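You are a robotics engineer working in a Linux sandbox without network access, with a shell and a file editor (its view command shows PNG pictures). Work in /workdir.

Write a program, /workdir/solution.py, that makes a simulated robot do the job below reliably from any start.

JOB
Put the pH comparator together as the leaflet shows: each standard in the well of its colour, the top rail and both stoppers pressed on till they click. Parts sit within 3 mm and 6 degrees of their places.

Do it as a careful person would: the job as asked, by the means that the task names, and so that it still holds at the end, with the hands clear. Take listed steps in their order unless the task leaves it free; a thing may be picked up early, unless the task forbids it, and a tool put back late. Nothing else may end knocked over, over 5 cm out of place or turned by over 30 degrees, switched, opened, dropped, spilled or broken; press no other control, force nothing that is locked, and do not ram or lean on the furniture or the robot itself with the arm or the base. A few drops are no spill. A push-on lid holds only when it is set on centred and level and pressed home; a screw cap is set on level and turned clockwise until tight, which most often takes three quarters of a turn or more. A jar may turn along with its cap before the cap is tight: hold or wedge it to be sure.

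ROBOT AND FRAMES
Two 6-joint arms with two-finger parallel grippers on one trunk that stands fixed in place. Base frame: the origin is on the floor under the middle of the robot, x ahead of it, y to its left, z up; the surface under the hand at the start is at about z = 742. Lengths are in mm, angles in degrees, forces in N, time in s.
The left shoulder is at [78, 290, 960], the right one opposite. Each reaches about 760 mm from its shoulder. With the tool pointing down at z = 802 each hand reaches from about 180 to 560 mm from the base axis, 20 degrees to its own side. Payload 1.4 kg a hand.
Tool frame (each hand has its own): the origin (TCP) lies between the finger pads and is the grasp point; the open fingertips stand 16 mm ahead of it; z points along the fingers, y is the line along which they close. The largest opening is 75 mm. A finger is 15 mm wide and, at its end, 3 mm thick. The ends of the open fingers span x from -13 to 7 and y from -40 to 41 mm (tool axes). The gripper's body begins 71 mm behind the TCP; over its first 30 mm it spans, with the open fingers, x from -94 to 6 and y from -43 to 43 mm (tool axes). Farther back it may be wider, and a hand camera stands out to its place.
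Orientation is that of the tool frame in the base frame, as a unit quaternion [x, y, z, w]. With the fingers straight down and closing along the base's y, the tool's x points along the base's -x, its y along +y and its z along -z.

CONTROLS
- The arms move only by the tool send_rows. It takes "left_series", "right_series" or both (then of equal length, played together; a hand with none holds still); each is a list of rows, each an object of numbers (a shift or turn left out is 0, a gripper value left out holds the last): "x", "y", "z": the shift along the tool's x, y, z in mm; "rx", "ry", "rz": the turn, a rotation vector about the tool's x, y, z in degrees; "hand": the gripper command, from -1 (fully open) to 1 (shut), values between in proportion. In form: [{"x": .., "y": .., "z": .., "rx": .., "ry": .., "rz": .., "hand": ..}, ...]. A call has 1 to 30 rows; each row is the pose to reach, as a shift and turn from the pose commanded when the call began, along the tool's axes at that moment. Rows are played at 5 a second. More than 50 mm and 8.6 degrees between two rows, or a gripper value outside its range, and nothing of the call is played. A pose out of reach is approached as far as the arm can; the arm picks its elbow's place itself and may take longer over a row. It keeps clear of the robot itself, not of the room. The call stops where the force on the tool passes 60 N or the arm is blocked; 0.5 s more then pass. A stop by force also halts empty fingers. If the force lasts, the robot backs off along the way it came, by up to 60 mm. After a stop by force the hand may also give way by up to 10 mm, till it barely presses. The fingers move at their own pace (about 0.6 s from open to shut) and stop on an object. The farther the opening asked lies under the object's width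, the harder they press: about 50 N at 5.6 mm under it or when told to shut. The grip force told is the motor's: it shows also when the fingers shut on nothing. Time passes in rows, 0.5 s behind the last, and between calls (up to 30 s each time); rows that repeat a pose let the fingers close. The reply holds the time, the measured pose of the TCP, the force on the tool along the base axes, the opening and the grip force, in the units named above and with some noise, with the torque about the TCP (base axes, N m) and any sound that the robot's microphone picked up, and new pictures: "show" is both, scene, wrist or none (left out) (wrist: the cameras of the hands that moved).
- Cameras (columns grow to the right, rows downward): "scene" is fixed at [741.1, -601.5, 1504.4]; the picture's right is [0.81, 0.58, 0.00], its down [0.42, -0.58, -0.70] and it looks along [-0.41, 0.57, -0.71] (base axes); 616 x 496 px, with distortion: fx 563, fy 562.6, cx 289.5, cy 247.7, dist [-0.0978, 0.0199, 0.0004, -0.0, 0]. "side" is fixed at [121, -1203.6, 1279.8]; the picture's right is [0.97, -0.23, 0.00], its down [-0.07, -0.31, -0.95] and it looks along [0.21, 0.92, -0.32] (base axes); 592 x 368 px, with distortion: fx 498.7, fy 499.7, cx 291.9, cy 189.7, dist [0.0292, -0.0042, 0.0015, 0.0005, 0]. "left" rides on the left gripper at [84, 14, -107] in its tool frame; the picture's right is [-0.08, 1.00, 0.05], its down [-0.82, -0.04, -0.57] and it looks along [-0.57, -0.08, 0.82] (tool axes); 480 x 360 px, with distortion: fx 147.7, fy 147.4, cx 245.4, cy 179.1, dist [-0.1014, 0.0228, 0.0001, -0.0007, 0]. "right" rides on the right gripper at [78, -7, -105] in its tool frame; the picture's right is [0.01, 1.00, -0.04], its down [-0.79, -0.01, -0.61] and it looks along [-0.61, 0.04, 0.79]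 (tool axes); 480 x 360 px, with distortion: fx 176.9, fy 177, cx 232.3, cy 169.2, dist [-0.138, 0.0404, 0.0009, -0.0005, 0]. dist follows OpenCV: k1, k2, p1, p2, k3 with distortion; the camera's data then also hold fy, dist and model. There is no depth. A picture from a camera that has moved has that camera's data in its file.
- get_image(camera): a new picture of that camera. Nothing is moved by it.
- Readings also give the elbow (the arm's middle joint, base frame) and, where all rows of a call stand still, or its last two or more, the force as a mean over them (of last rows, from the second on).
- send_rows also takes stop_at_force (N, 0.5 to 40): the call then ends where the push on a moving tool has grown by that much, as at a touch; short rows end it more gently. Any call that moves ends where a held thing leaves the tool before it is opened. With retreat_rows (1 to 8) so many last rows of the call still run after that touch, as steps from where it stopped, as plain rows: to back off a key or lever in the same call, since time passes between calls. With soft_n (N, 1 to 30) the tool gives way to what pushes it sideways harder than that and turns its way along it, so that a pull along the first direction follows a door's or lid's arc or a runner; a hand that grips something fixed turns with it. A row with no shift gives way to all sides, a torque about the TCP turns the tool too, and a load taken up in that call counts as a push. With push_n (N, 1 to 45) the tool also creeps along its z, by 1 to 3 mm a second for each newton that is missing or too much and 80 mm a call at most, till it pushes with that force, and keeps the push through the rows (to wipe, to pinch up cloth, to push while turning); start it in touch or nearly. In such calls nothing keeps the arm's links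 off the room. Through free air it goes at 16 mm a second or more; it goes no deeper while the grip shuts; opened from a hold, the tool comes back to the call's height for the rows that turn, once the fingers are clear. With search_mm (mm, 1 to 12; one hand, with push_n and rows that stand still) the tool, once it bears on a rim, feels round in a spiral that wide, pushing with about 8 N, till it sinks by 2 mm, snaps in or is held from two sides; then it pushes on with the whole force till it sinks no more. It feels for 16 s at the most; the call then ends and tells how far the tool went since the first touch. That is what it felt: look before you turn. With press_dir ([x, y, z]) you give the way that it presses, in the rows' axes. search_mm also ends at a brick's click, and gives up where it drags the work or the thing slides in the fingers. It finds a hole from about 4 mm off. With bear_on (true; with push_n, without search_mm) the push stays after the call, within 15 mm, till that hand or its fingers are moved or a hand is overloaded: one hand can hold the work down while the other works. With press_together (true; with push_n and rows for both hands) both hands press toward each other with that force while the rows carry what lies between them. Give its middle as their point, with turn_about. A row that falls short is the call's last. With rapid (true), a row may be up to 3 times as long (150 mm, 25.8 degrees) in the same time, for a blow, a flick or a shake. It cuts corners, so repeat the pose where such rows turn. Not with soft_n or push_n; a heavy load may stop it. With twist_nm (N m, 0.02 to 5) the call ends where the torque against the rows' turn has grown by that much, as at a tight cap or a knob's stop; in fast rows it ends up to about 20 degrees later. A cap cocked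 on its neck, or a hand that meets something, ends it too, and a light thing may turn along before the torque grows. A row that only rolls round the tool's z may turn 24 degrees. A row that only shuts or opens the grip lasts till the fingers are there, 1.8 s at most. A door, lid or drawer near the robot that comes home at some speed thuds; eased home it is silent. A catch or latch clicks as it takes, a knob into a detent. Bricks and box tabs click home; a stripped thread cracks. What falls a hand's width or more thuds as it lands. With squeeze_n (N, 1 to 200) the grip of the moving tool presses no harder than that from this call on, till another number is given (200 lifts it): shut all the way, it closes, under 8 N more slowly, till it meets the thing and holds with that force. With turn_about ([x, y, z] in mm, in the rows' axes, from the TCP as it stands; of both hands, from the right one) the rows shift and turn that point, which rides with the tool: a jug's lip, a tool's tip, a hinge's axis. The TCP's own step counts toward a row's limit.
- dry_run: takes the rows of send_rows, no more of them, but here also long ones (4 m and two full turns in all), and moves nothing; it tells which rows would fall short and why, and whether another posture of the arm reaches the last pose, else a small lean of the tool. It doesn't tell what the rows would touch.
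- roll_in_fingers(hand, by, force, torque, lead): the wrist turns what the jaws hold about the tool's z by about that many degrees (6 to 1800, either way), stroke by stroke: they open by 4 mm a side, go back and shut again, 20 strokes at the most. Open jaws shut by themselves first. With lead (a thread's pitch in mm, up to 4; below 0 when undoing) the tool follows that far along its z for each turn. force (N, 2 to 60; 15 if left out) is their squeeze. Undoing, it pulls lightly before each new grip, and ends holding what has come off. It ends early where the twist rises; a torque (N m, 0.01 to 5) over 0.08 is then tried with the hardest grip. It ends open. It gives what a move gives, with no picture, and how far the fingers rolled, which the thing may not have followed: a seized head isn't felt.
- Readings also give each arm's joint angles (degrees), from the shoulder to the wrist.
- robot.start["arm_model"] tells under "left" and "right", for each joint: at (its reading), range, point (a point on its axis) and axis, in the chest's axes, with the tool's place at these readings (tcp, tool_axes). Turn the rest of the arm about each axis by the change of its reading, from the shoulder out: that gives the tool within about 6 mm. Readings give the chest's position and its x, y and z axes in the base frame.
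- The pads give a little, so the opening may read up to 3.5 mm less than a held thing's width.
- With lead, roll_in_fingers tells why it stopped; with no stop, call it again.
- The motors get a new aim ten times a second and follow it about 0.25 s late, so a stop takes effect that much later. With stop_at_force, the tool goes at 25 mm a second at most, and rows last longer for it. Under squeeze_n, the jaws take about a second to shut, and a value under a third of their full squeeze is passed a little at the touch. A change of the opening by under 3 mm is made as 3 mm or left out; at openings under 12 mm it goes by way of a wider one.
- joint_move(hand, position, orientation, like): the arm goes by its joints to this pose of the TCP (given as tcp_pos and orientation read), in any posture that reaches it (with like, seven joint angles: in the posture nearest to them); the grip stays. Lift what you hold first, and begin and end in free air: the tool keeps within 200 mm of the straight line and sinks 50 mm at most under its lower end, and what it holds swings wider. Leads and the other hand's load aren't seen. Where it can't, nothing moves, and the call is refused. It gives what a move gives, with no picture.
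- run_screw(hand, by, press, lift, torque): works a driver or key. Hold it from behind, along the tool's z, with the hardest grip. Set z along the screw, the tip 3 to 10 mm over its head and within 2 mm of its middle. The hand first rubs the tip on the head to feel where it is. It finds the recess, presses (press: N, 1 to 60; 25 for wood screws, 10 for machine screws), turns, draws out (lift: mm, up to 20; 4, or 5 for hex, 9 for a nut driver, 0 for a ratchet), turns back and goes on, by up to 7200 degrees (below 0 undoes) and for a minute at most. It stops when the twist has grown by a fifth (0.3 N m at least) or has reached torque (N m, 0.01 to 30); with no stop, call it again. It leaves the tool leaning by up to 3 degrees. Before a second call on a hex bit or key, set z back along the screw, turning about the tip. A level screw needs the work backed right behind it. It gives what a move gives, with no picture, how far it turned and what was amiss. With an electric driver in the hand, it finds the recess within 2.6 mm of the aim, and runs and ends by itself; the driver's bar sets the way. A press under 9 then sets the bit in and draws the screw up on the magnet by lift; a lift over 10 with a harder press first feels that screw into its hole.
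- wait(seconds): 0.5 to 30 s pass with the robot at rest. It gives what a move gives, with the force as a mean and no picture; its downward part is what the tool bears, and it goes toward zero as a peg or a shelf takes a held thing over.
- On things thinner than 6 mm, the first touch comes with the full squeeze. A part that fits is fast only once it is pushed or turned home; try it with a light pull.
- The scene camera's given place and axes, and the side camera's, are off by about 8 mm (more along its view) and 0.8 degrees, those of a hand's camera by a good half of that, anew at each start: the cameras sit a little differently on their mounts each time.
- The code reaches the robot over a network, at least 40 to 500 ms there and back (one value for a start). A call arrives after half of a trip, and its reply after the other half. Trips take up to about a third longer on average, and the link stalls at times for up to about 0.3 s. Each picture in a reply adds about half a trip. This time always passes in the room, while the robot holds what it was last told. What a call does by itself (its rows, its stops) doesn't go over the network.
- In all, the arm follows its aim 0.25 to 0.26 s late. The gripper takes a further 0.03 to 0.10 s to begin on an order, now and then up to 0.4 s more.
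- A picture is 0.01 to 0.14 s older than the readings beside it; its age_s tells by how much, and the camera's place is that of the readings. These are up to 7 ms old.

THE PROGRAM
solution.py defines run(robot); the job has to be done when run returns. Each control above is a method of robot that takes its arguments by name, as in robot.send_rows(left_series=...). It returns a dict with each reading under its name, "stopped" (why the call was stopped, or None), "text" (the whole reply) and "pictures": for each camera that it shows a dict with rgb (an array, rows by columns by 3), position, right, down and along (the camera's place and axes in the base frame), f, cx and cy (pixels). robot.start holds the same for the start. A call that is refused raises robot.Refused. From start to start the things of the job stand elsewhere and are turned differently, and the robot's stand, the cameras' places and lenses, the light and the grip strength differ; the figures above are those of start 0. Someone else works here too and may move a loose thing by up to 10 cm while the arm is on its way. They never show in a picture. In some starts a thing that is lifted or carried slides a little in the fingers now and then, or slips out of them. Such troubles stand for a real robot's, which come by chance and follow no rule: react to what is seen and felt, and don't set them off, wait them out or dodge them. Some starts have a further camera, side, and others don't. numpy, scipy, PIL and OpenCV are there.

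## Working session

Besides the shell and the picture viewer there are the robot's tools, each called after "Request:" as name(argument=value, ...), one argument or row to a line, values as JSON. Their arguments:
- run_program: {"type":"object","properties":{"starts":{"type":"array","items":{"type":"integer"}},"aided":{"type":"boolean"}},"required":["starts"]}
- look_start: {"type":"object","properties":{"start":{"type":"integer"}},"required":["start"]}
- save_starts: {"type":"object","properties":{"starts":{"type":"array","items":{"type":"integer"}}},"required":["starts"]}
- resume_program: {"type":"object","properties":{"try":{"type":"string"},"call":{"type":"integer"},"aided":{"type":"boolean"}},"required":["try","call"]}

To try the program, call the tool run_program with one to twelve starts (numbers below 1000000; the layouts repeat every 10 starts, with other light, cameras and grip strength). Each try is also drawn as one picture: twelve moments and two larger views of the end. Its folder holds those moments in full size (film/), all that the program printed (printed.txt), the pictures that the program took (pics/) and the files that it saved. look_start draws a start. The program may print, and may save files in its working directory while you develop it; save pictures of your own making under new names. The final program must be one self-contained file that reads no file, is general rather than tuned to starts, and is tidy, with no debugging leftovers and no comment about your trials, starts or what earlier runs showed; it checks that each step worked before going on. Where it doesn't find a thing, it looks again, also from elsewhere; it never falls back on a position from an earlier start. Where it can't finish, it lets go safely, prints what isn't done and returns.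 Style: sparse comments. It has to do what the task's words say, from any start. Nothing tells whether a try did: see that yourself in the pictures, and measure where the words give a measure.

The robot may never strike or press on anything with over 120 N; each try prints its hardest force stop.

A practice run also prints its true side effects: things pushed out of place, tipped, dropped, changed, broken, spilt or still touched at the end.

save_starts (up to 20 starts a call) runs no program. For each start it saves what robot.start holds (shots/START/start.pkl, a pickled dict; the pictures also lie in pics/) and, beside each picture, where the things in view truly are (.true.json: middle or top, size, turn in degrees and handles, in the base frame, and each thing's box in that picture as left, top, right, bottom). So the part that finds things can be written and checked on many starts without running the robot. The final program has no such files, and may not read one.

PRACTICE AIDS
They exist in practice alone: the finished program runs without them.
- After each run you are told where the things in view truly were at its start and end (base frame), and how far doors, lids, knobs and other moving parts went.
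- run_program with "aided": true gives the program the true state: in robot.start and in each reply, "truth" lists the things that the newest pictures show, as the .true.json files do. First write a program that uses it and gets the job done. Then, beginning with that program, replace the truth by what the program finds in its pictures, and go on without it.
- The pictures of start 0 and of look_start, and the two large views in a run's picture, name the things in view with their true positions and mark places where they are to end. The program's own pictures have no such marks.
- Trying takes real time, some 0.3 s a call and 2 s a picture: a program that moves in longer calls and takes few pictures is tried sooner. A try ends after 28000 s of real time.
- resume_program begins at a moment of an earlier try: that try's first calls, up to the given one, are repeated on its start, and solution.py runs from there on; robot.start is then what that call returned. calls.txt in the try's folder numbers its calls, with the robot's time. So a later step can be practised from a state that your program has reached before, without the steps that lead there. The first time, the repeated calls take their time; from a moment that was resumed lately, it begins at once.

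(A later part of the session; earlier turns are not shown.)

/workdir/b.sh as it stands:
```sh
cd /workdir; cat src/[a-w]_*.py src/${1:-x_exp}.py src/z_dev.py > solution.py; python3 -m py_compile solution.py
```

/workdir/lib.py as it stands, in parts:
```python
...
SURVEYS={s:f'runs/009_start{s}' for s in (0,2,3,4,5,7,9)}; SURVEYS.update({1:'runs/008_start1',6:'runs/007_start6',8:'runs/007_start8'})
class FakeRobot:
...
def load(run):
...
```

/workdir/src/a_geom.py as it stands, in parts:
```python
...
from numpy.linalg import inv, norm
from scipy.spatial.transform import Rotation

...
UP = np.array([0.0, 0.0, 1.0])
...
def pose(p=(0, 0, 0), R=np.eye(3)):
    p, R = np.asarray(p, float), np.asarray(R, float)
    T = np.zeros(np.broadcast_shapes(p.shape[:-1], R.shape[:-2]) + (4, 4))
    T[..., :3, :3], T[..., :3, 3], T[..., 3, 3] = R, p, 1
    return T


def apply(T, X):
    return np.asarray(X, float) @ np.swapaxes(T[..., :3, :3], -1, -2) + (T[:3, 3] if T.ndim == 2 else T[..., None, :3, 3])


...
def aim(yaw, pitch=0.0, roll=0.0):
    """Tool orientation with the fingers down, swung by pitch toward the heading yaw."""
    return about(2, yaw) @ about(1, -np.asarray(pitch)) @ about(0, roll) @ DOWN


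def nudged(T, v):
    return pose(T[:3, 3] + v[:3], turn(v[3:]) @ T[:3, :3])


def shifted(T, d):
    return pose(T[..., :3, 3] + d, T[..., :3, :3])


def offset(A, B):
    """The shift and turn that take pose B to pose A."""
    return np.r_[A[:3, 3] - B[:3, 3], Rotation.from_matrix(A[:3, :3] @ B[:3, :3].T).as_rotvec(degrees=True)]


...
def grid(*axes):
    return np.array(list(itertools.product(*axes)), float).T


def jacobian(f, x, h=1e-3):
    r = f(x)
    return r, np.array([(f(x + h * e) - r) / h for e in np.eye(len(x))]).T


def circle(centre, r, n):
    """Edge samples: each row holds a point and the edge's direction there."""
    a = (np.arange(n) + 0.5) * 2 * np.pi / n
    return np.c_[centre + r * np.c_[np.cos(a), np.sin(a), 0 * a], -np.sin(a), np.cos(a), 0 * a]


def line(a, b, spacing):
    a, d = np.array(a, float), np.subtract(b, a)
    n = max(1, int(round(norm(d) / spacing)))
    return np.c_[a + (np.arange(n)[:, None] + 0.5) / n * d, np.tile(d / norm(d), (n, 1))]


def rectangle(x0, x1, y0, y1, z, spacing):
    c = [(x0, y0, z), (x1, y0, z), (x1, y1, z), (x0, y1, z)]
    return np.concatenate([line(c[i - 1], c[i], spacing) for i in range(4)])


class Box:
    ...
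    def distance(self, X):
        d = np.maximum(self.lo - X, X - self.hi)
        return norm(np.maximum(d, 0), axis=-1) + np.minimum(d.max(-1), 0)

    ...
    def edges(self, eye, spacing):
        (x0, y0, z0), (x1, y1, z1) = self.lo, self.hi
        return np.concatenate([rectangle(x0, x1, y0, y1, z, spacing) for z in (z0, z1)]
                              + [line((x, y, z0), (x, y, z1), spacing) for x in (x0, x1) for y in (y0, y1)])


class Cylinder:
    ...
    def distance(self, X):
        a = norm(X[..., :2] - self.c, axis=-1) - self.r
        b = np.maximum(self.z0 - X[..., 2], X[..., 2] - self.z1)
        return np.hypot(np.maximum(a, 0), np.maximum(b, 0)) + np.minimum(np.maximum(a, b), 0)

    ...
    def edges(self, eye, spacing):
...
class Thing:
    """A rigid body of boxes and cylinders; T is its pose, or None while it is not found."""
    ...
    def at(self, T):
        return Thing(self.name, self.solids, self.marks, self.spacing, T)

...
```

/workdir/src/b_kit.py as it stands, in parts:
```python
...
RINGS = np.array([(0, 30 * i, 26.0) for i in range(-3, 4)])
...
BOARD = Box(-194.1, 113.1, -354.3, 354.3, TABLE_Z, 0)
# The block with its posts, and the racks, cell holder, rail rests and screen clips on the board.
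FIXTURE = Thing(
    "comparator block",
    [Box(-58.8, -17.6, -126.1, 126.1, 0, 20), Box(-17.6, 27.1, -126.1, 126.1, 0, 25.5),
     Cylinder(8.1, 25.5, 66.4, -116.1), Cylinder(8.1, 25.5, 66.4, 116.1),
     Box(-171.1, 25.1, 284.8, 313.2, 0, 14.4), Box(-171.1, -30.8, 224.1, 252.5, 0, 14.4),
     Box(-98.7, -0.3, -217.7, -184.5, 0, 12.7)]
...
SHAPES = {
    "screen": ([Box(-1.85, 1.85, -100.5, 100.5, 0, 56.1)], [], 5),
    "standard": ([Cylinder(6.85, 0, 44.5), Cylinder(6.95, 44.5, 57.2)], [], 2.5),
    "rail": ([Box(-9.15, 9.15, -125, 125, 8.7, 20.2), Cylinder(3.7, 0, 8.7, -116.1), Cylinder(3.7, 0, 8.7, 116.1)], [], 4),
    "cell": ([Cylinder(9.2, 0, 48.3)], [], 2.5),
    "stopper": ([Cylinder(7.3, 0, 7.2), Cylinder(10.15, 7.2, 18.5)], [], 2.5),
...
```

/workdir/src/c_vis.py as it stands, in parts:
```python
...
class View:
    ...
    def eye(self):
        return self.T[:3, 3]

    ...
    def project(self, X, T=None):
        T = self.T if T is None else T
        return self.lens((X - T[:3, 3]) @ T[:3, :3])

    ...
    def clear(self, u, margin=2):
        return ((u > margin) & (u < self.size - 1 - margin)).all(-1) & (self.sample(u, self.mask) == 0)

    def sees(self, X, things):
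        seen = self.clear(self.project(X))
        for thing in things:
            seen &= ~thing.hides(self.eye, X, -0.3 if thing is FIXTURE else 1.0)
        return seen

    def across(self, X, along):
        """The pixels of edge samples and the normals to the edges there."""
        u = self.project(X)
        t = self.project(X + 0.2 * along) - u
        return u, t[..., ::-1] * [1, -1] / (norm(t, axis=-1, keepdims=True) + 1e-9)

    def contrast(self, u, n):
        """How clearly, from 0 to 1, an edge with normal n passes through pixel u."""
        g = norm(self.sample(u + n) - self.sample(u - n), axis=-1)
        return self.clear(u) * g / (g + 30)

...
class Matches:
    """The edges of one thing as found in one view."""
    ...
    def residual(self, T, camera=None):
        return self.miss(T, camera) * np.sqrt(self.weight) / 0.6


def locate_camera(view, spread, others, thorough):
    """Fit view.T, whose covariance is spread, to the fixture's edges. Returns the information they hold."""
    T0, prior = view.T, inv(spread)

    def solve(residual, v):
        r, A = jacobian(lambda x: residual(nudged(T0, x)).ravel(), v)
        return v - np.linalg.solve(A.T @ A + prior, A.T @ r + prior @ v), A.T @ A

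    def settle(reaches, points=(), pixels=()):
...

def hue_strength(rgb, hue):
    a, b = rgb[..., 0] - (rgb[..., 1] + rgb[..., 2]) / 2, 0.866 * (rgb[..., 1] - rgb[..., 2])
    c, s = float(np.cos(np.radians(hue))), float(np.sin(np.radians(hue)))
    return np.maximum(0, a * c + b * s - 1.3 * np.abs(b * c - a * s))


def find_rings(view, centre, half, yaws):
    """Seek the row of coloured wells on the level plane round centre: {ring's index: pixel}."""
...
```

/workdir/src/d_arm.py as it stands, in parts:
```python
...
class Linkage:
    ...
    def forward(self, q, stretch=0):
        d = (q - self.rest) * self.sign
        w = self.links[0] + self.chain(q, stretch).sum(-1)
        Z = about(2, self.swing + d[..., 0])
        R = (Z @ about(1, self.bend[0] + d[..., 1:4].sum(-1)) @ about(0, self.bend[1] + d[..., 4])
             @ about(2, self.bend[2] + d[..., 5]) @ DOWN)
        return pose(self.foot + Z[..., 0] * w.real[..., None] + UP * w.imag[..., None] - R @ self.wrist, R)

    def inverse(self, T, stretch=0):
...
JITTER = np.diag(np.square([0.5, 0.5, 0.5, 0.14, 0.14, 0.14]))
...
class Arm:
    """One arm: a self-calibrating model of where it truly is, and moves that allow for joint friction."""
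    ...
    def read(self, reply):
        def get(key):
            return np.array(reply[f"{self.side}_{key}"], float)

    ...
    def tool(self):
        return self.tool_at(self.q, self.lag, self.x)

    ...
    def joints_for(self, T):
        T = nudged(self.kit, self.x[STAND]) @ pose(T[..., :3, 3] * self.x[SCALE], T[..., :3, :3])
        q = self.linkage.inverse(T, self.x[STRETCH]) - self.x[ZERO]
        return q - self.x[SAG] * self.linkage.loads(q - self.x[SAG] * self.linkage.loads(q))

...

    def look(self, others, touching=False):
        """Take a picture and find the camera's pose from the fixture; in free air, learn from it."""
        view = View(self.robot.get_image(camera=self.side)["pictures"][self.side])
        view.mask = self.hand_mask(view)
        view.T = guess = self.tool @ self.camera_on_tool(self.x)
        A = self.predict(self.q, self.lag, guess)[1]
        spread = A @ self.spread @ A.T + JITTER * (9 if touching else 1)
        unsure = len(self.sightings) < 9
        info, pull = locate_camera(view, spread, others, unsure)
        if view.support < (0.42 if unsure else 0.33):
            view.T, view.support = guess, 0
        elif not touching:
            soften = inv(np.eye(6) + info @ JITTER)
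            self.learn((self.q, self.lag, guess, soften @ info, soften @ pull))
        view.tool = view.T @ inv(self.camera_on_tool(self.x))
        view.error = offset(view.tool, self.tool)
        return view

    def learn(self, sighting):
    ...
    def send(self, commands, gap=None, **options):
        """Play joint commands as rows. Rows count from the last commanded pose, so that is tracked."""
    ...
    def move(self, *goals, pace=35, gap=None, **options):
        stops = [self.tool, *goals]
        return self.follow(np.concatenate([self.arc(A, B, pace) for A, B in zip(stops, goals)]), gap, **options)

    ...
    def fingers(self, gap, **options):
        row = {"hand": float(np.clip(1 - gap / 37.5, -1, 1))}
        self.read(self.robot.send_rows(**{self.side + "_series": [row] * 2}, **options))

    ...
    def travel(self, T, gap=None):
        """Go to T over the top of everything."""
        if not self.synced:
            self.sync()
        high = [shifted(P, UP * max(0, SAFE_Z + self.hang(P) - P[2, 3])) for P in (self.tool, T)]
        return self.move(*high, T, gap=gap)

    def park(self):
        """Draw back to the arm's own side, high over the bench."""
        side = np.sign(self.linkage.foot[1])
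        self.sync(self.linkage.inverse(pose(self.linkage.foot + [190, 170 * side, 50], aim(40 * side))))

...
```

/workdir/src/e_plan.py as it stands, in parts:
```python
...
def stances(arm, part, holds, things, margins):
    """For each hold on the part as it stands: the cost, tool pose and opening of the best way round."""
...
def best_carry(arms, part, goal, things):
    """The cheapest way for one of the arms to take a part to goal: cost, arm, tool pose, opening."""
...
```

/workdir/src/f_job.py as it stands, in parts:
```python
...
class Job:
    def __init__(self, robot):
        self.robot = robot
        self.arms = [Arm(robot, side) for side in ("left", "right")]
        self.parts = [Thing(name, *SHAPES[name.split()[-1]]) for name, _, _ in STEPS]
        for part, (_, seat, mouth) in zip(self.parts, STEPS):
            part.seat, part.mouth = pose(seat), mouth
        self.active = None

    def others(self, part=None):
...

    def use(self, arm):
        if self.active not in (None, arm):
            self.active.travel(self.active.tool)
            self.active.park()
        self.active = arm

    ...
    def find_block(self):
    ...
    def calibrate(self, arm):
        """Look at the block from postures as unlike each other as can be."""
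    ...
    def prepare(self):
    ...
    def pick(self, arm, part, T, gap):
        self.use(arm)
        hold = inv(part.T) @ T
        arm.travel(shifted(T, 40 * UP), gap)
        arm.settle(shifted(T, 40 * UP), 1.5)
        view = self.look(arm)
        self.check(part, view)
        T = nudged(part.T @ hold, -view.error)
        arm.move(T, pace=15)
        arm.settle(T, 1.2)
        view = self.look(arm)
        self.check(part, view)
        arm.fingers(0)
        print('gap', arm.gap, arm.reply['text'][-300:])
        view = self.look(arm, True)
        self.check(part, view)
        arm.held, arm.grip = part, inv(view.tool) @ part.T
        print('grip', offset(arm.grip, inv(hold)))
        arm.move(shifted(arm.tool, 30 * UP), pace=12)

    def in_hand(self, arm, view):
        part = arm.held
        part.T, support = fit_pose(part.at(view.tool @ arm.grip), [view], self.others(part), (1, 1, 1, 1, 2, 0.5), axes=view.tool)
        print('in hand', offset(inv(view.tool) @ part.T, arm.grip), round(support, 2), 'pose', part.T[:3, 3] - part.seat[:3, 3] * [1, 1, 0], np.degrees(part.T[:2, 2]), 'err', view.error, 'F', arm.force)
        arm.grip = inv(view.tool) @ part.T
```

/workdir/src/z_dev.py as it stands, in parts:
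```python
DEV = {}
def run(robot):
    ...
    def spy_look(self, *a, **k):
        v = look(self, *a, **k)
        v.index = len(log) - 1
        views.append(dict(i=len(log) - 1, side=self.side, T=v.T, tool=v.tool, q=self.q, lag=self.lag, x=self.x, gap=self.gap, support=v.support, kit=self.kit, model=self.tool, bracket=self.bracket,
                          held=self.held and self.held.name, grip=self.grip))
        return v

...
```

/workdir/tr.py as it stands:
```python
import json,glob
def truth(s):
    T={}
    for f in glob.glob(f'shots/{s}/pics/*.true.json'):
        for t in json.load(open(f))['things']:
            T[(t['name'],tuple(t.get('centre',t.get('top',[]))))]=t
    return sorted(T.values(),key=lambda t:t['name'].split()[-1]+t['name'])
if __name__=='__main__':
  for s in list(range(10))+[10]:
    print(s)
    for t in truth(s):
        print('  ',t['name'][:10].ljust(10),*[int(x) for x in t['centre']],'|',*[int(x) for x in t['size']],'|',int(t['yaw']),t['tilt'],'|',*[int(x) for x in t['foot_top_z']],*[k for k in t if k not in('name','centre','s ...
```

View /workdir/v/a.png

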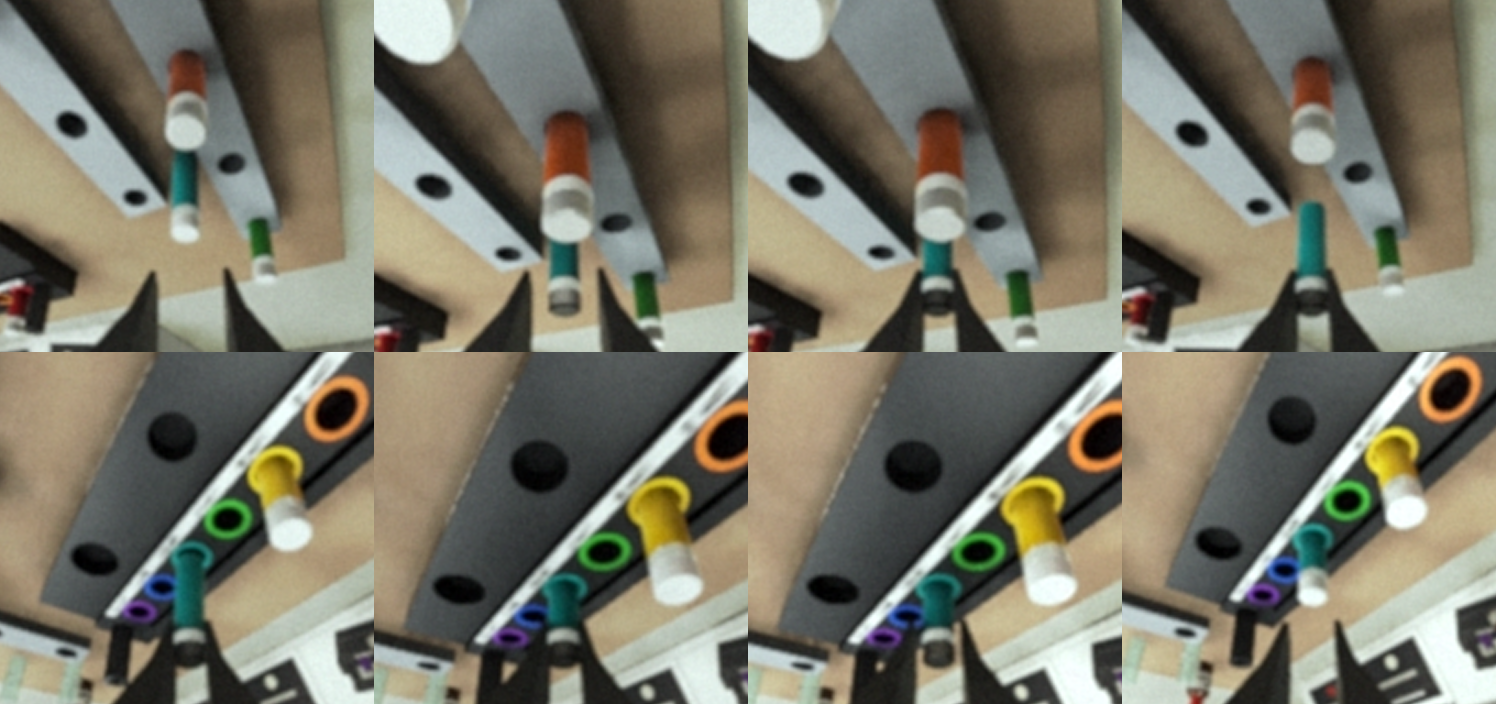

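```bash
cd /workdir && python3 - <<'E'
s=open('src/b_kit.py').read()
old=s[s.index("# The block with its posts"):s.index("SAFE_Z")]
new='''# The racks, cell holder, rail rests and screen clips that are part of the board.
RACKS = Thing(
    "work board",
    [Box(-171.1, 25.1, 284.8, 313.2, 0, 14.4), Box(-171.1, -30.8, 224.1, 252.5, 0, 14.4),
     Box(-98.7, -0.3, -217.7, -184.5, 0, 12.7)]
    + [Box(-156.9, -119.9, y - 5.6, y + 5.6, 0, 11.4) for y in (98.2, -60.9)]
    + [Box(-165.5, -148.1, y - 7.2, y + 7.2, 0, 16) for y in (-179.7, -310.4)],
    [circle((56.1 * k - 157.2, y, 14.4), 7.4, 10) for y, n in ((299, 4), (238.3, 3)) for k in range(n)]
    + [circle((x, -201.1, 12.7), 9.7, 12) for x in (-82.3, -16.8)] + [rectangle(-194.1, 113.1, -354.3, 354.3, 0, 14)],
    spacing=7, T=pose())
BLOCK = Thing(
    "comparator block",
    [Box(-58.8, -17.6, -126.1, 126.1, 0, 20), Box(-17.6, 27.1, -126.1, 126.1, 0, 25.5),
     Cylinder(8.1, 25.5, 66.4, -116.1), Cylinder(8.1, 25.5, 66.4, 116.1)],
    [circle(c, r, n) for c in RINGS for r, n in ((7.0, 12), (11.1, 16))]
    + [circle((-40.3, y, 20), r, 16) for y, r in ((-67.4, 13.4), (14.9, 9.6), (74.8, 9.6))]
    + [circle((0, y, 66.4), 4.1, 8) for y in (-116.1, 116.1)]
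    + [rectangle(13.2, 17.7, -101.9, 101.9, 25.5, 10), line((-10.6, -105, 26), (-10.6, 105, 26), 10)],
    spacing=7, T=pose())
'''
open('src/b_kit.py','w').write(s.replace(old,new))
s=open('src/c_vis.py').read()
s=s.replace("-0.3 if thing is FIXTURE else 1.0","1.0 if thing.kind in SHAPES else -0.3")
old=s[s.index("def locate_camera"):s.index("def hue_strength")]
new='''def locate_camera(view, spread, block, parts, thorough):
    """Fit view.T, whose covariance is spread, and the block's place on the board to their edges.

    Returns what the picture tells about the camera, as an information matrix and vector, or None.
    """
    T0, B0 = view.T, block.T

    def poses(v):
        return nudged(B0, np.r_[v[6:8], 0, 0, 0, v[8]]), nudged(T0, v[:6])

    def settle(reaches, slid, points=(), pixels=()):
        prior, v = inv(block_diag(spread, block.spread + np.diag([slid, slid, slid / 3]) ** 2)), np.zeros(9)

        def solve(residual):
            r, A = jacobian(lambda x: residual(*poses(x)).ravel(), v)
            return v - np.linalg.solve(A.T @ A + prior, A.T @ r + prior @ v), A.T @ A + prior

        for _ in range(4 if len(points) else 0):
            v = solve(lambda B, T: view.project(apply(B, points), T) - pixels)[0]
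        for reach in reaches:
            B, view.T = poses(v)
            a, b = Matches(view, block.at(B), parts + [RACKS], reach), Matches(view, RACKS, parts + [block.at(B)], reach)
            v, info = solve(lambda B, T: np.r_[a.residual(B, T), b.residual(RACKS.T, T)])
        view.T = T0
        support = min((a.weight.sum() + b.weight.sum()) / (len(a.X) + len(b.X) + 20), (a.weight.sum() + 50) / (len(a.X) + 50))
        return support - 0.02 * (slid > 0), v, inv(info)

    fits, wide = [settle((3, 2, 2), 0)], (6, 5, 4, 3, 2, 2, 2)
    if thorough or fits[0][0] < 0.5:
        E = block.edges(view.eye)
        E = E[view.clear(view.project(apply(B0, E[:, :3])))]
        if len(E) > 100:
            u, n = view.across(apply(B0, E[:, :3]), E[:, 3:] @ B0[:3, :3].T)
            shifts = grid(*[np.arange(-15, 16, 1.5)] * 2).T
            best = shifts[view.contrast(u + shifts[:, None], n).sum(1).argmax()]
            fits.append(settle(wide, 0 if thorough else 5, E[::20, :3], u[::20] + best))
    if thorough or max(fit[0] for fit in fits) < 0.45:
        rings = find_rings(view, apply(B0, RINGS[3]), 170, range(-30, 31, 2))
        fits.append(settle(wide, 50 if rings and not thorough else 0, RINGS[list(rings)], list(rings.values())))
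    view.support, v, spreads = max(fits, key=lambda fit: fit[0])
    if view.support < (0.42 if thorough else 0.35):
        view.support = 0
        return None
    (block.T, view.T), block.spread = poses(v), spreads[6:, 6:] + np.diag([0.1, 0.1, 0.03]) ** 2
    return inv(spreads[:6, :6]) - inv(spread), inv(spreads[:6, :6]) @ v[:6]


'''
open('src/c_vis.py','w').write(s.replace(old,new))
s=open('src/a_geom.py').read()
open('src/a_geom.py','w').write(s.replace("from scipy.spatial","from scipy.linalg import block_diag\nfrom scipy.spatial"))
s=open('src/d_arm.py').read()
old=s[s.index("        unsure = len("):s.index("        view.tool = view.T")]
new='''        seen = locate_camera(view, spread, block, parts, len(self.sightings) < 8)
        if seen and not touching:
            soften = inv(np.eye(6) + seen[0] @ JITTER)
            self.learn((self.q, self.lag, guess, soften @ seen[0], soften @ seen[1]))
'''
s=s.replace(old,new).replace("def look(self, others, touching=False)","def look(self, block, parts, touching)").replace("pose from the fixture","pose from block and board")
open('src/d_arm.py','w').write(s)
s=open('src/f_job.py').read()
old=s[s.index("        self.active = None\n"):s.index("    def use(")]
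new='''        self.block = BLOCK.at(pose())
        self.block.spread = np.diag([0.3, 0.3, 0.1]) ** 2
        self.active, self.seated = None, []

    def others(self, part=None):
        return [RACKS, self.block] + [p for p in self.parts if p is not part and p.T is not None]

    def look(self, arm, touching=False):
        if arm.held:
            arm.held.T = arm.tool @ arm.grip
        if self.block.distance(arm.tool[:3, 3]) < 70 and len(arm.sightings) > 8:
            self.block.spread = np.diag([2, 2, 0.7]) ** 2
        view = arm.look(self.block, self.others()[2:], touching)
        for part in self.seated:
            part.T = self.block.T @ part.seat
        return view

'''
s=s.replace(old,new)
s=s.replace("'pose', part.T[:3, 3] - part.seat[:3, 3] * [1, 1, 0]","'pose', part.T[:3, 3] - (self.block.T @ part.seat)[:3, 3] * [1, 1, 0]").replace(", arm.reply['text'][-300:])",")")
open('src/f_job.py','w').write(s)
s=open('src/z_dev.py').read()
s=s.replace("grip=self.grip))","grip=self.grip, block=a[0].T, parts={p.name: p.T for p in a[1]}))")
open('src/z_dev.py','w').write(s)
E
sed -i "/print('settle'/d" src/d_arm.py
cat > src/x_exp.py <<'E'
def main(robot):
    job = Job(robot); DEV['job'] = job
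    job.prepare()
    rng = np.random.default_rng(0)
    for name in ('red', 'blue'):
        part = [p for p in job.parts if name in p.name][0]
        c, arm, T, gap = best_carry(job.arms, part, job.block.T @ part.seat, job.others(part))
        job.pick(arm, part, T, gap)
        T = stances(arm, part.at(job.block.T @ part.seat), inv(arm.grip)[None], job.others(part), (3,))[1][0]
        rel = inv(job.block.T) @ T
        arm.travel(shifted(T, 35 * UP))
        view = job.look(arm)
        foot = arm.grip[:3, 3]
        for k in range(16):
            T = nudged(job.block.T @ rel, -view.error)
            T = shifted(T, np.r_[rng.normal(0, 0.7, 2), 0])
            arm.move(shifted(T, 35 * UP), pace=8)
            arm.move(shifted(T, 21 * UP), pace=4)
            view = job.look(arm); B = job.block.T
            a = apply(inv(B @ part.seat) @ view.tool, foot); t0 = arm.tool
            q0 = arm.joints_for(arm.tool); c0 = arm.linkage.inverse(arm.command)
            arm.send(np.array([c0 + arm.joints_for(shifted(arm.tool, -d * UP)) - q0 for d in (2, 4, 6, 8, 10, 12, 14, 14, 14)]))
            v2 = job.look(arm, True)
            print(name, 'before', a.round(1), 'after', apply(inv(job.block.T @ part.seat) @ v2.tool, foot).round(1), 'moved', (apply(arm.tool, foot) - apply(t0, foot)).round(1), 'block', offset(job.block.T, B)[[0, 1, 5]].round(1), 'err', v2.error[:3].round(1), 'F', arm.force, 'tilt', np.degrees((v2.tool @ arm.grip)[:2, 2]).round(1))
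            arm.move(shifted(arm.tool, 22 * UP), pace=8)
            view = job.look(arm)
        job.in_hand(arm, view)
        arm.move(shifted(nudged(job.block.T @ rel, -view.error), 21 * UP), pace=4)
        down = (arm.command[:3, :3].T @ -UP).round(3).tolist()
        arm.read(robot.send_rows(**{arm.side + '_series': [{}] * 3}, push_n=3, search_mm=4, press_dir=down))
        print(arm.reply['text'].split('joints allow')[1]); arm.command, arm.synced = arm.reading, False
        job.in_hand(arm, job.look(arm, True)); print(offset(job.block.T, B))
        arm.fingers(21); arm.held = None; job.seated.append(part)
        arm.move(shifted(arm.tool, 40 * UP), pace=12)
        job.look(arm)
E
sh b.sh
```

```text
(no output)
```

Request:
run_program(
  starts=[0],
)

```text
start 0: the program ran to its end; ended at 802 s after 359 calls; force stops 0; side effects: the hand isn't clear of pc blue; picture: runs/011_start0/film.png
truly, at the start (base frame, mm): green standard middle [468.0, 286.0, 780.0], turned -167.0 degrees; purple standard middle [301.0, 206.0, 780.0], turned 159.0 degrees; orange standard middle [352.0, 274.0, 780.0], turned -172.0 degrees; blue standard middle [295.0, 268.0, 780.0], turned -149.0 degrees; red standard middle [417.0, 218.0, 780.0], turned 113.0 degrees; teal standard middle [407.0, 254.0, 780.0], turned 72.0 degrees; yellow standard middle [359.0, 212.0, 780.0], turned 149.0 degrees; opal screen middle [332.0, -287.0, 779.0], turned -81.0 degrees; comparator cell middle [510.0, -260.0, 775.0], turned -117.0 degrees; comparator cell middle [464.0, -303.0, 775.0], turned -138.0 degrees; indicator bottle middle [545.0, -316.0, 778.0], turned 158.0 degrees; top rail middle [342.0, -24.0, 764.0], turned -86.0 degrees; cell stopper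 middle [365.0, -193.0, 760.0], turned -65.0 degrees; cell stopper middle [382.0, -99.0, 760.0], turned 8.0 degrees; brown work board middle [446.0, -28.0, 755.0], turned -84.0 degrees; comparator block middle [472.0, -25.0, 785.0], turned -84.0 degrees
truly, at the end (base frame, mm): green standard middle [468.0, 286.0, 780.0], turned -167.0 degrees; purple standard middle [301.0, 206.0, 780.0], turned 159.0 degrees; orange standard middle [352.0, 274.0, 780.0], turned -172.0 degrees; blue standard middle [506.0, -95.0, 807.0], turned -179.0 degrees; red standard middle [481.0, 65.0, 788.0], turned 83.0 degrees; teal standard middle [407.0, 254.0, 780.0], turned 72.0 degrees; yellow standard middle [359.0, 212.0, 780.0], turned 149.0 degrees; opal screen middle [332.0, -287.0, 779.0], turned -81.0 degrees; comparator cell middle [510.0, -260.0, 775.0], turned -117.0 degrees; comparator cell middle [465.0, -303.0, 775.0], turned -138.0 degrees; indicator bottle middle [545.0, -316.0, 778.0], turned 158.0 degrees; top rail middle [342.0, -24.0, 764.0], turned -86.0 degrees; cell stopper middle [365.0, -193.0, 760.0], turned -65.0 degrees; cell stopper middle [382.0, -99.0, 760.0], turned 8.0 degrees; comparator block middle [475.0, -29.0, 785.0], turned -84.0 degrees; brown work board middle [447.0, -28.0, 755.0], turned -84.0 degrees
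 cpu 40 pics 145
```

```bash
cd /workdir && cat $(ls -d runs/* | tail -1)/out.txt | tr -s ' ' | cut -c1-330
```

```text
check red standard [-0.42 -0.16 -0. 0. -0. 0. ] 0.61 0.56 [-0.42 0.22 -0.08 0.11 0.09 0.08]
check red standard [-0.16 0.55 -0. -0. 0. 0. ] 0.56 0.59 [-0.33 -0.16 -0.07 0.09 0.07 -0.04]
gap 13.6
check red standard [ 0.02 -0.14 -0. -0. -0. 0. ] 0.37 0.58 [-0.69 -0.08 0.01 0.1 0.13 -0.03]
grip [ 0.45 0.6 -0.36 0.01 -0.08 -0.09]
red before [-0.2 -0.3 19.7] after [-0.1 0.1 7.2] moved [ -0.4 0.6 -13.5] block [0.5 0.5 0. ] err [0.5 1. 0.5] F [-0.4 0.7 1.9] tilt [ 0.2 -0.2]
red before [ 0.6 -0.3 21.5] after [0.3 0.1 7.7] moved [ -0.2 0. -13.7] block [ 0.3 0.1 -0. ] err [-0.1 0.2 0.3] F [ 1.1 -0.3 1.8] tilt [ 0. -0.1]
red before [-0.4 0.5 21.7] after [-0.2 0.5 7.7] moved [ 0.2 0.1 -14.1] block [0.4 0.4 0.1] err [0.2 0.7 0.3] F [0. 0.4 0.9] tilt [-0.1 -0. ]
red before [ 1.4 2.2 20.1] after [ 3.5 0.6 18.2] moved [ 2.2 -1.5 -2.4] block [ 0.3 0.4 -0. ] err [0.3 0.8 0.8] F [ 1.9 -0.5 9.1] tilt [-0.2 0.1]
red before [-1.3 1.2 18.1] after [0.1 0.1 8.4] moved [ 0.4 -0.4 -12.5] block [0.4 0.6 0. ] err [0.6 1. 0.4] F [0.9 0.4 1.4] tilt [ 0.1 -0.1]
red before [-0.6 0.8 21.3] after [-0.4 0.7 7.3] moved [ 0.2 -0.2 -13.9] block [-0. -0.1 -0.1] err [0. 0.1 0.5] F [-0.3 0.5 0.9] tilt [ 0. -0.1]
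red before [-1.7 1.3 19.9] after [-0.4 0.6 6.9] moved [ 1.8 -0.4 -12.9] block [0.4 0.3 0. ] err [0.1 0.1 0.4] F [0.1 0.4 1.3] tilt [ 0.1 -0.1]
red before [ 0.2 0.1 21.2] after [-0.4 0.5 8.3] moved [ -0.3 0.9 -12.7] block [ 0.2 0.3 -0.1] err [-0.1 -0.1 0.3] F [0. 0.2 2.3] tilt [ 0.2 -0.2]
red before [-0.7 3.4 18.7] after [-0.1 1.3 8. ] moved [ 0.6 -1.9 -10.6] block [ 0.2 0.4 -0. ] err [0.4 0.5 0.4] F [ 0.5 -1. 1.7] tilt [0.2 0.1]
red before [ 2.9 1.7 23.8] after [ 3.6 1.1 18.1] moved [ 0.6 -0.7 -6. ] block [0.3 0.6 0. ] err [0.6 1.1 0.6] F [ 1.2 -0.2 7.3] tilt [-0.7 0.1]
red before [-0.3 1.6 20.6] after [0.1 1.1 7.6] moved [ 0.5 -0.5 -13. ] block [0.2 0.3 0. ] err [0.2 0.7 0.3] F [-0.1 0.1 1.5] tilt [-0.2 0.1]
red before [-0. 1.1 20.9] after [0. 0.7 8. ] moved [ 0. -0.5 -12.9] block [ 0.3 0.4 -0. ] err [0.7 1. 0.2] F [0. 0.5 1.2] tilt [ 0.2 -0.1]
red before [ 0.5 0.4 21.4] after [0.2 0.6 7.2] moved [ -0.2 0.7 -14.4] block [0.3 0.3 0.1] err [0. 0.1 0.5] F [-0.2 0.3 2. ] tilt [ 0.2 -0. ]
red before [-0.2 0.4 21. ] after [-0.1 0.3 7. ] moved [ -0.3 -0.2 -14.1] block [-0.1 0.2 -0. ] err [0.6 1.1 0.3] F [ 1.2 -0.3 1.9] tilt [-0.1 -0.2]
red before [-1.4 1.2 18.4] after [-0.4 0.6 4.5] moved [ 0.9 -0.9 -14. ] block [ 0. 0.3 -0.1] err [0.4 0.9 0.4] F [0.2 0.1 1.6] tilt [-0. -0.2]
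red before [-2.1 0.3 19.2] after [-0.4 0.3 6.4] moved [ 1.5 -0.6 -12.6] block [-0.1 -0.1 -0.1] err [0.3 0.6 0.1] F [0.9 0.5 1.2] tilt [ 0.1 -0.1]
in hand [ 0.22 0.89 -0.49 -0.78 0.58 0.05] 0.43 pose [ 0.38 1.01 36.12] [-0.43 -0.96] err [-0.12 -0.17 0.03 0.03 0.06 -0.01] F [ 0.7 0.8 -1.3]
 a turn about the tool's z of: [90.0, -150.0]
the left tool went since the first touch: [0.7, -0.2, 0.0]
chest position: [-0.2, -0.0, 960.1]
chest axes: [[1.0, 0.0, 0.0001], [0.0, 1.0, 0.0], [-0.0001, 0.0, 1.0]]
in hand [-0. -0.03 -0.04 0.09 0.06 -0.01] 0.27 pose [1.12 0.58 7.47] [ 0.2 -1.04] err [-0.13 0.07 0.64 0.09 0.17 -0.02] F [-2.2 0.8 6.1]
[ 0.3 -0.32 0. 0. 0. -0.08]
check blue standard [-0.49 0.09 -0. 0. -0. 0. ] 0.56 0.43 [ 0.09 -0.13 -0.2 0.01 0.06 0.1 ]
check blue standard [-0.33 0.24 -0. 0. -0. 0. ] 0.4 0.47 [ 0.58 -0.28 0.04 0.05 0.03 -0.04]
gap 13.6
check blue standard [ 0.09 0.14 -0. -0. -0. 0. ] 0.42 0.46 [ 0.62 -0.31 0.09 0.01 0.03 -0.04]
grip [-0.72 1.33 -0.21 -0.31 -0.4 -0.17]
blue before [-0.9 1.1 20.2] after [ 5.6 -6.1 19.4] moved [ 6.6 -7.2 -1.5] block [-0.3 -0.2 0.1] err [-0.1 -0.2 0.7] F [ 5.9 -3.8 3.8] tilt [-1.6 1.6]
blue before [ 0.7 -0.7 24.1] after [ 5.9 -6.8 19.5] moved [ 5. -6.1 -5.2] block [ 0.4 0.1 -0. ] err [1. 0.3 0.8] F [-0.9 0.6 4.1] tilt [-1.4 1.7]
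blue before [-1.6 2.1 20. ] after [ 6.9 -7.2 19.4] moved [ 8.1 -9.3 -1.1] block [-0.4 -0.6 0.1] err [-0.6 -0.7 -0.4] F [ 3.6 -3.3 3.9] tilt [-1.7 1.8]
blue before [ 0.4 0.2 22. ] after [ 6.6 -6.7 19.4] moved [ 5.8 -6.7 -3.1] block [-0.4 -0.8 0.1] err [-0.9 -1.6 1.1] F [ 3.7 -3.6 3.6] tilt [-1.8 1.8]
blue before [ 1.2 1.1 25.4] after [-0.5 2.5 11.7] moved [ -1.7 1.1 -13.8] block [-0. -0.2 -0. ] err [ 0.2 -0.1 1.1] F [ 2.1 -2. 0.4] tilt [-0.1 -0. ]
blue before [-1. 2. 20.4] after [-0.7 2.1 6.8] moved [ 0.2 0. -13.6] block [-0.1 -0.1 0. ] err [ 0.1 0.3 -0.5] F [ 2.5 -1.9 -0.4] tilt [ 0.2 -0.2]
blue before [-1.7 2.6 17.8] after [-1. 2.1 7.3] moved [ 1. -0.6 -10.4] block [ 0.1 -0. -0. ] err [0.3 0.5 0.2] F [1. 0.8 1.3] tilt [ 0.1 -0.2]
blue before [-0.2 3.2 18.8] after [-0.5 2.4 9.6] moved [-0.2 -1.1 -9. ] block [-0. -0.1 -0. ] err [0.3 0.5 0.2] F [ 0.6 -0.4 0.9] tilt [ 0.1 -0.1]
blue before [ 0.4 1.7 19.4] after [-0.5 2.5 8.3] moved [ -0.6 0.5 -11.4] block [-0.1 -0.2 0. ] err [-0.5 -0.1 0.3] F [-0.4 0.1 2. ] tilt [ 0.1 -0.3]
blue before [ 0.8 -1.7 25.7] after [ 6.1 -7.7 19.6] moved [ 5. -6.1 -6.7] block [ 0.1 -0.2 -0. ] err [ 0.5 -0. 1.2] F [ 3.6 -3.1 4.1] tilt [-1.5 1.7]
blue before [-0.8 0.3 21.5] after [ 8.4 -9.7 19.7] moved [ 8.8 -10. -2.3] block [0.2 0.2 0. ] err [0.8 0.5 0.7] F [ 3.8 -2.3 7.9] tilt [-1.9 2.1]
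blue before [-1.1 0.3 22. ] after [ 8. -10.5 19.7] moved [ 9. -10.5 -2.7] block [ 0. -0. -0.] err [0.4 0.3 0.6] F [ 3.2 -2. 8.2] tilt [-2. 2.3]
blue before [ 0.7 1.4 23.1] after [ 8.8 -7.1 19.7] moved [ 8.1 -8.5 -4.1] block [-0.2 -0.2 0. ] err [-0.2 -0.2 0.9] F [ 2.1 -1.6 6.6] tilt [-1.9 1.8]
blue before [-1.3 2.3 16.9] after [-0.8 2.2 7.2] moved [ 0.5 -0.2 -9.9] block [ 0.2 0.2 -0.1] err [0.4 0.4 0.3] F [0.7 0.5 2.6] tilt [ 0. -0.3]
blue before [-0.1 1.4 19.3] after [-0.7 2.2 16.4] moved [-0.9 0.7 -3.5] block [-0.2 0. 0.1] err [-0.1 0.2 0.4] F [ 3.6 -2.5 0.7] tilt [-0.2 -0.2]
blue before [-0.2 -0. 20.8] after [ 9.7 -10.8 19.7] moved [ 9.9 -10.6 -1.5] block [-0.5 -0.2 0.1] err [-1.1 -0.9 0.6] F [ 1.8 -1.5 5.6] tilt [-2.1 2.2]
in hand [-1.28 -1.22 0.98 1. -1.36 -0.11] 0.38 pose [ 9.51 -12.48 48.6 ] [-1.88 3.77] err [-0.15 -0.43 0.15 -0.03 -0.07 -0.07] F [-0.5 0.8 -1.6]
 a turn about the tool's z of: [120.0, -110.0]
the left tool went since the first touch: [0.8, 1.0, -0.3]
chest position: [-0.2, -0.0, 960.1]
chest axes: [[1.0, 0.0, 0.0001], [0.0, 1.0, 0.0], [-0.0001, 0.0, 1.0]]
in hand [-0.51 -0.27 0.32 -0.34 -0.65 0.05] 0.46 pose [ 5.82 -6.39 27.25] [-4.2 4.62] err [ 0.88 -0.28 2.39 -0.21 -0.52 0.06] F [-7.1 5.6 3.7]
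[ 2.11 -3.49 0. 0. 0. 0.33]
```

```bash
cd /workdir && cat > t.py <<'E'
from lib import *
for run in ('runs/011_start0',SURVEYS[3],SURVEYS[5]):
  L=pickle.load(open(run+'/log.pkl','rb'))
  for side in('left','right'):
    a=Arm(FakeRobot(L['log'][0][2]),side); D=[];Tq=[]
    for m in L['moves']:
        if m['side']==side and m['synced']:
            r=L['log'][m['i']][2]; T=a.linkage.forward(m['q'])
            J=jacobian(lambda q:offset(a.linkage.forward(q),T),m['q'])[1]; J[:3]*=57.3/1000
            Tq.append(-J.T@np.r_[r[side+'_wrist_force'],r[side+'_torque']]); D.append(m['cmd'][-1]-m['q'])
    D=np.array(D);Tq=np.array(Tq); K=(D*Tq).sum(0)/(D*D).sum(0)
    print(side,len(D),K*57.3,(Tq-K*D).std(0)/K)
E
python3 t.py
```

```text
left 161 [ 22.94  20.96  50.86 -13.63   1.78   2.55] [ 0.7   2.81  0.75 -2.8   3.33  1.26]
right 23 [ 19.97 -18.38  71.19 -52.9    2.56   0.36] [ 0.99 -1.13  0.6  -1.23  2.42 24.76]
left 17 [ 15.34  -8.88  52.25 -44.61   6.2    0.55] [ 1.84 -2.44  0.86 -1.13  1.36 13.26]
right 20 [ -2.16 -15.57  89.94 -50.75   2.87   2.01] [-12.27  -1.23   0.35  -1.09   2.85   4.95]
left 18 [ 15.69  -5.14  68.96 -17.76   1.24   3.63] [ 1.52 -3.85  0.46 -2.83  7.18  2.16]
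right 20 [  4.94 -10.42  67.64 -44.35   2.19   2.75] [ 3.5  -2.47  0.46 -1.06  2.18  2.5 ]
```

```bash
cd /workdir && cat > src/x_exp.py <<'E'
def main(robot):
    job = Job(robot); DEV['job'] = job
    for arm in job.arms: arm.park()
    arm = job.arms[0]; arm.kit = job.find_block(); job.calibrate(arm)
    K = np.array([80, 80, 80, 10, 10, 10.]); N = DEV['notes'] = []
    for pitch, yaw, p in ((10, -10, (-60, 175, 0)), (35, -45, (50, 170, 0))):
        R = aim(yaw, pitch); T = pose(p - R @ [2, 0, 16], R)
        arm.travel(shifted(T, 30 * UP), 0)
        arm.move(shifted(T, -3 * UP), pace=5)
        v0 = job.look(arm, True); q0 = arm.q; c0 = last = arm.linkage.inverse(arm.command); T0 = arm.reading @ pose((2, 0, 16))
        print('tip', apply(v0.tool, (2, 0, 16)), arm.force)
        J = jacobian(lambda q: apply(arm.linkage.forward(q), (2, 0, 16)), q0)[1] * 57.3 / 1000
        for F in ((0, 0, 4), (0, 0, 8), (0, 0, 12), (2, 0, 12), (0, 2, 12), (-2, 0, 12), (0, -2, 12), (0, 0, 16), (0, 0, 20), (0, 0, 8), (0, 0, 0)):
            c = c0 + 57.3 * (J.T @ -np.array(F)) / K
            r = arm.send(np.r_[np.linspace(last, c, 5)[1:], [c] * 4]); last = c
            v = job.look(arm, True)
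            Jq = jacobian(lambda q: apply(arm.linkage.forward(q), (2, 0, 16)), arm.q)[1] * 57.3 / 1000
            f = np.array(r.get('left_mean force', arm.force))
            N.append((c - arm.q, Jq, f))
            print(F, f.round(1), 'd', (c - arm.q).round(1), 'tau', (-Jq.T @ f).round(1), 'tip', (apply(v.tool, (2, 0, 16)) - apply(v0.tool, (2, 0, 16))).round(1), 'err', v.error.round(1), r['stopped'])
            if not arm.synced: print(r['text'][-200:]); break
        arm.travel(shifted(T, 100 * UP))
E
sh b.sh
```

```text
(no output)
```

Request:
run_program(
  starts=[0],
)

```text
start 0: the program ran to its end; ended at 177 s after 76 calls; force stops 0; side effects: none; picture: runs/012_start0/film.png
truly, at the start (base frame, mm): green standard middle [468.0, 286.0, 780.0], turned -167.0 degrees; purple standard middle [301.0, 206.0, 780.0], turned 159.0 degrees; orange standard middle [352.0, 274.0, 780.0], turned -172.0 degrees; blue standard middle [295.0, 268.0, 780.0], turned -149.0 degrees; red standard middle [417.0, 218.0, 780.0], turned 113.0 degrees; teal standard middle [407.0, 254.0, 780.0], turned 72.0 degrees; yellow standard middle [359.0, 212.0, 780.0], turned 149.0 degrees; opal screen middle [332.0, -287.0, 779.0], turned -81.0 degrees; comparator cell middle [510.0, -260.0, 775.0], turned -117.0 degrees; comparator cell middle [464.0, -303.0, 775.0], turned -138.0 degrees; indicator bottle middle [545.0, -316.0, 778.0], turned 158.0 degrees; top rail middle [342.0, -24.0, 764.0], turned -86.0 degrees; cell stopper middle [365.0, -193.0, 760.0], turned -65.0 degrees; cell stopper middle [382.0, -99.0, 760.0], turned 8.0 degrees; brown work board middle [446.0, -28.0, 755.0], turned -84.0 degrees; comparator block middle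 [472.0, -25.0, 785.0], turned -84.0 degrees
truly, at the end (base frame, mm): green standard middle [468.0, 286.0, 780.0], turned -167.0 degrees; purple standard middle [301.0, 206.0, 780.0], turned 159.0 degrees; orange standard middle [352.0, 274.0, 780.0], turned -172.0 degrees; blue standard middle [295.0, 269.0, 780.0], turned -149.0 degrees; red standard middle [417.0, 218.0, 780.0], turned 113.0 degrees; teal standard middle [407.0, 256.0, 780.0], turned 74.0 degrees; yellow standard middle [359.0, 212.0, 780.0], turned 149.0 degrees; opal screen middle [332.0, -287.0, 779.0], turned -81.0 degrees; comparator cell middle [510.0, -260.0, 775.0], turned -117.0 degrees; comparator cell middle [464.0, -302.0, 775.0], turned -138.0 degrees; indicator bottle middle [545.0, -316.0, 778.0], turned 158.0 degrees; top rail middle [342.0, -24.0, 764.0], turned -86.0 degrees; cell stopper middle [365.0, -193.0, 760.0], turned -65.0 degrees; cell stopper middle [382.0, -99.0, 760.0], turned 8.0 degrees; comparator block middle [472.0, -25.0, 785.0], turned -84.0 degrees; brown work board middle [446.0, -27.0, 755.0], turned -84.0 degrees
 cpu 7 pics 32
```

```bash
cd /workdir && cat > o.sh <<'E'
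cat $(ls -d /workdir/runs/* | tail -1)/out.txt | tr -s ' ' | sed 's/\[ /[/g; s/ \]/]/g' | cut -c1-330
E
sh o.sh
```

```text
tip [-61.14 175.4 -1.1] [-0.6 -0.2 3.5]
(0, 0, 4) [-0.5 -0.8 8.6] d [-0.5 2.3 1.6 -1.7 0.8 -0.8] tau [-0.3 3.1 1.6 -0. 0.2 -0.] tip [-0.1 -0. -0.] err [-0.8 -1. 0.5 -0. 0. -0.1] None
(0, 0, 8) [1.1 -1.8 14.6] d [-0.5 3.3 2.1 -1.6 0.9 -0.8] tau [-0.5 5.6 3.6 0.4 0.3 -0.1] tip [-0.3 -0.2 0.1] err [-0.9 -1.2 1.1 -0.1 -0. -0.1] None
(0, 0, 12) [0.4 -1.1 17.5] d [-0.5 4.2 2.6 -1.5 1. -0.8] tau [-0.3 6.4 3.8 0.2 0.2 -0.] tip [-0.3 -0.2 0.1] err [-0.6 -1.3 1.6 -0.1 -0.1 -0.1] None
(2, 0, 12) [2.2 -1.8 18.5] d [-0.3 4.5 3.2 1.1 0.3 -0.8] tau [-0.3 7.2 4.7 0.7 0.2 -0.1] tip [-0.5 -0.1 0.1] err [-0.4 -1.1 1.7 -0.1 -0.2 -0.] None
(0, 2, 12) [-0.2 0.5 17.8] d [-0.1 4.1 2.4 -2.7 -0.6 -0.3] tau [0.1 6.3 3.3 -0.1 0. 0.] tip [-0.5 -0.2 0.2] err [-0.4 -0.3 1.5 0. -0.1 0.] None
(-2, 0, 12) [-1.8 -1.3 17.1] d [-0.6 3.9 2.1 -4.2 1.9 -0.8] tau [-0.7 5.9 2.9 -0.3 0.4 -0.1] tip [-0.3 -0.1 0.1] err [-1.2 -1.5 1.4 -0.1 -0. -0.2] None
(0, -2, 12) [-0. -2.8 18.8] d [-0.9 4.3 2.9 -0.4 2.9 -1.2] tau [-1. 6.9 4.1 0.3 0.6 -0.1] tip [-0.3 -0.2 0.1] err [-0.7 -1.9 1.8 -0.2 -0.1 -0.1] None
(0, 0, 16) [0.4 -1. 20.9] d [-0.5 5.2 3.2 -1.5 1.1 -0.8] tau [-0.3 7.6 4.4 0.2 0.2 -0.] tip [-0.4 -0.1 0.1] err [-0.4 -1.3 2. -0.2 -0.2 -0.1] None
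(0, 0, 20) [-0.7 -1.2 24.2] d [-0.5 6.1 3.6 -1.4 1.2 -0.8] tau [-0.5 8.6 4.6 -0.1 0.4 -0.] tip [-0.2 -0.1 0.1] err [0.1 -1.7 2.6 -0.2 -0.3 -0.1] None
(0, 0, 8) [-1.1 -1.2 16.2] d [-0.5 3.2 2.1 -1.5 0.9 -0.8] tau [-0.6 5.7 2.9 -0.1 0.3 -0.] tip [-0.2 -0.1 0.1] err [-1. -1.3 1.2 -0.1 -0.1 -0.1] None
(0, 0, 0) [-0.3 -0.9 9.1] d [-0.5 1.3 1. -1.6 0.8 -0.8] tau [-0.4 3.3 1.8 0. 0.2 -0.] tip [-0. -0.1 0.1] err [-1.2 -0.7 0.2 0. 0.1 -0.1] None
tip [48.21 168.84 8.11] [-1. 0. 10.1]
(0, 0, 4) [-0.2 -1.3 13.2] d [-0.2 4. 1.8 -0.6 -0.6 -0.2] tau [-0.6 6.1 3.9 1.4 0.6 -0.1] tip [-0. 0.9 -0.5] err [-0.5 -0.6 2.1 0.1 -0.4 -0.] None
(0, 0, 8) [1.2 -0.6 18.3] d [-0.2 5. 2.5 -0.5 -2. -0.2] tau [-0.1 8.5 5.6 2. 0.4 -0.] tip [-7.1 10.6 -9.6] err [-0. -0. 0. 0. 0. -0.] None
(0, 0, 12) [2.5 -1.4 21.9] d [-0.2 6.2 3.4 1.7 -1.4 -0.2] tau [-0.3 10.4 7.2 2.6 0.5 -0.] tip [-7.6 10.8 -10.5] err [0. 0. 0. 0. 0. 0.] None
(2, 0, 12) [2. -1.6 23.] d [-0. 6.4 3.9 4.2 -2.1 0.1] tau [-0.5 10.8 7.3 2.6 0.6 -0.] tip [-8.2 10.8 -10.8] err [0. -0. 0. -0. -0. -0.] None
(0, 2, 12) [0.9 -0.4 22.3] d [0.2 6.1 3.3 1. -3.3 0.2] tau [-0.1 10.2 6.6 2.2 0.5 -0.] tip [-7.5 10.4 -10.3] err [-0. 0. 0. 0. 0. 0.] None
(-2, 0, 12) [-0.8 -1.3 21.3] d [-0.3 5.9 2.8 -0.9 -0.7 -0.5] tau [-0.7 9.5 5.7 1.8 0.7 -0.1] tip [-7. 11.4 -10.2] err [0. 0. -0. 0. -0. -0.] None
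(0, -2, 12) [0.2 -2.9 21.8] d [-0.7 6.3 3.5 2.3 0.3 -0.6] tau [-1.3 10. 6.4 2.1 0.9 -0.1] tip [-7. 12.3 -10.3] err [-0. 0. 0. 0. 0. -0.] None
(0, 0, 16) [1.3 -1.2 25.3] d [-0.2 7.4 3.9 3.9 -0.9 -0.2] tau [-0.4 11.6 7.6 2.6 0.6 -0.] tip [-10.2 12.1 -12.8] err [-0. 0. 0. 0. 0. 0.] None
(0, 0, 20) [2.2 -1.6 28.3] d [-0.2 8.3 4.7 6.1 -0.4 -0.3] tau [-0.4 13.1 8.7 3. 0.7 -0.] tip [-12.5 12.9 -16.6] err [0. 0. 0. 0. 0. -0.] None
(0, 0, 8) [-1. -0.4 21.1] d [-0.2 5. 2.6 -0.5 -2. -0.2] tau [-0.3 9.3 5.5 1.7 0.5 -0.1] tip [-6.8 10.3 -9.4] err [-0. 0. 0. -0. 0. -0.] None
(0, 0, 0) [-0.6 -1.2 14.1] d [-0.2 2.5 1.1 -3.1 -2.5 -0.2] tau [-0.6 6.4 4. 1.3 0.5 -0.1] tip [1.4 5.2 -2.5] err [-0.9 -0.3 1.4 0.3 -0.3 0.] None
```

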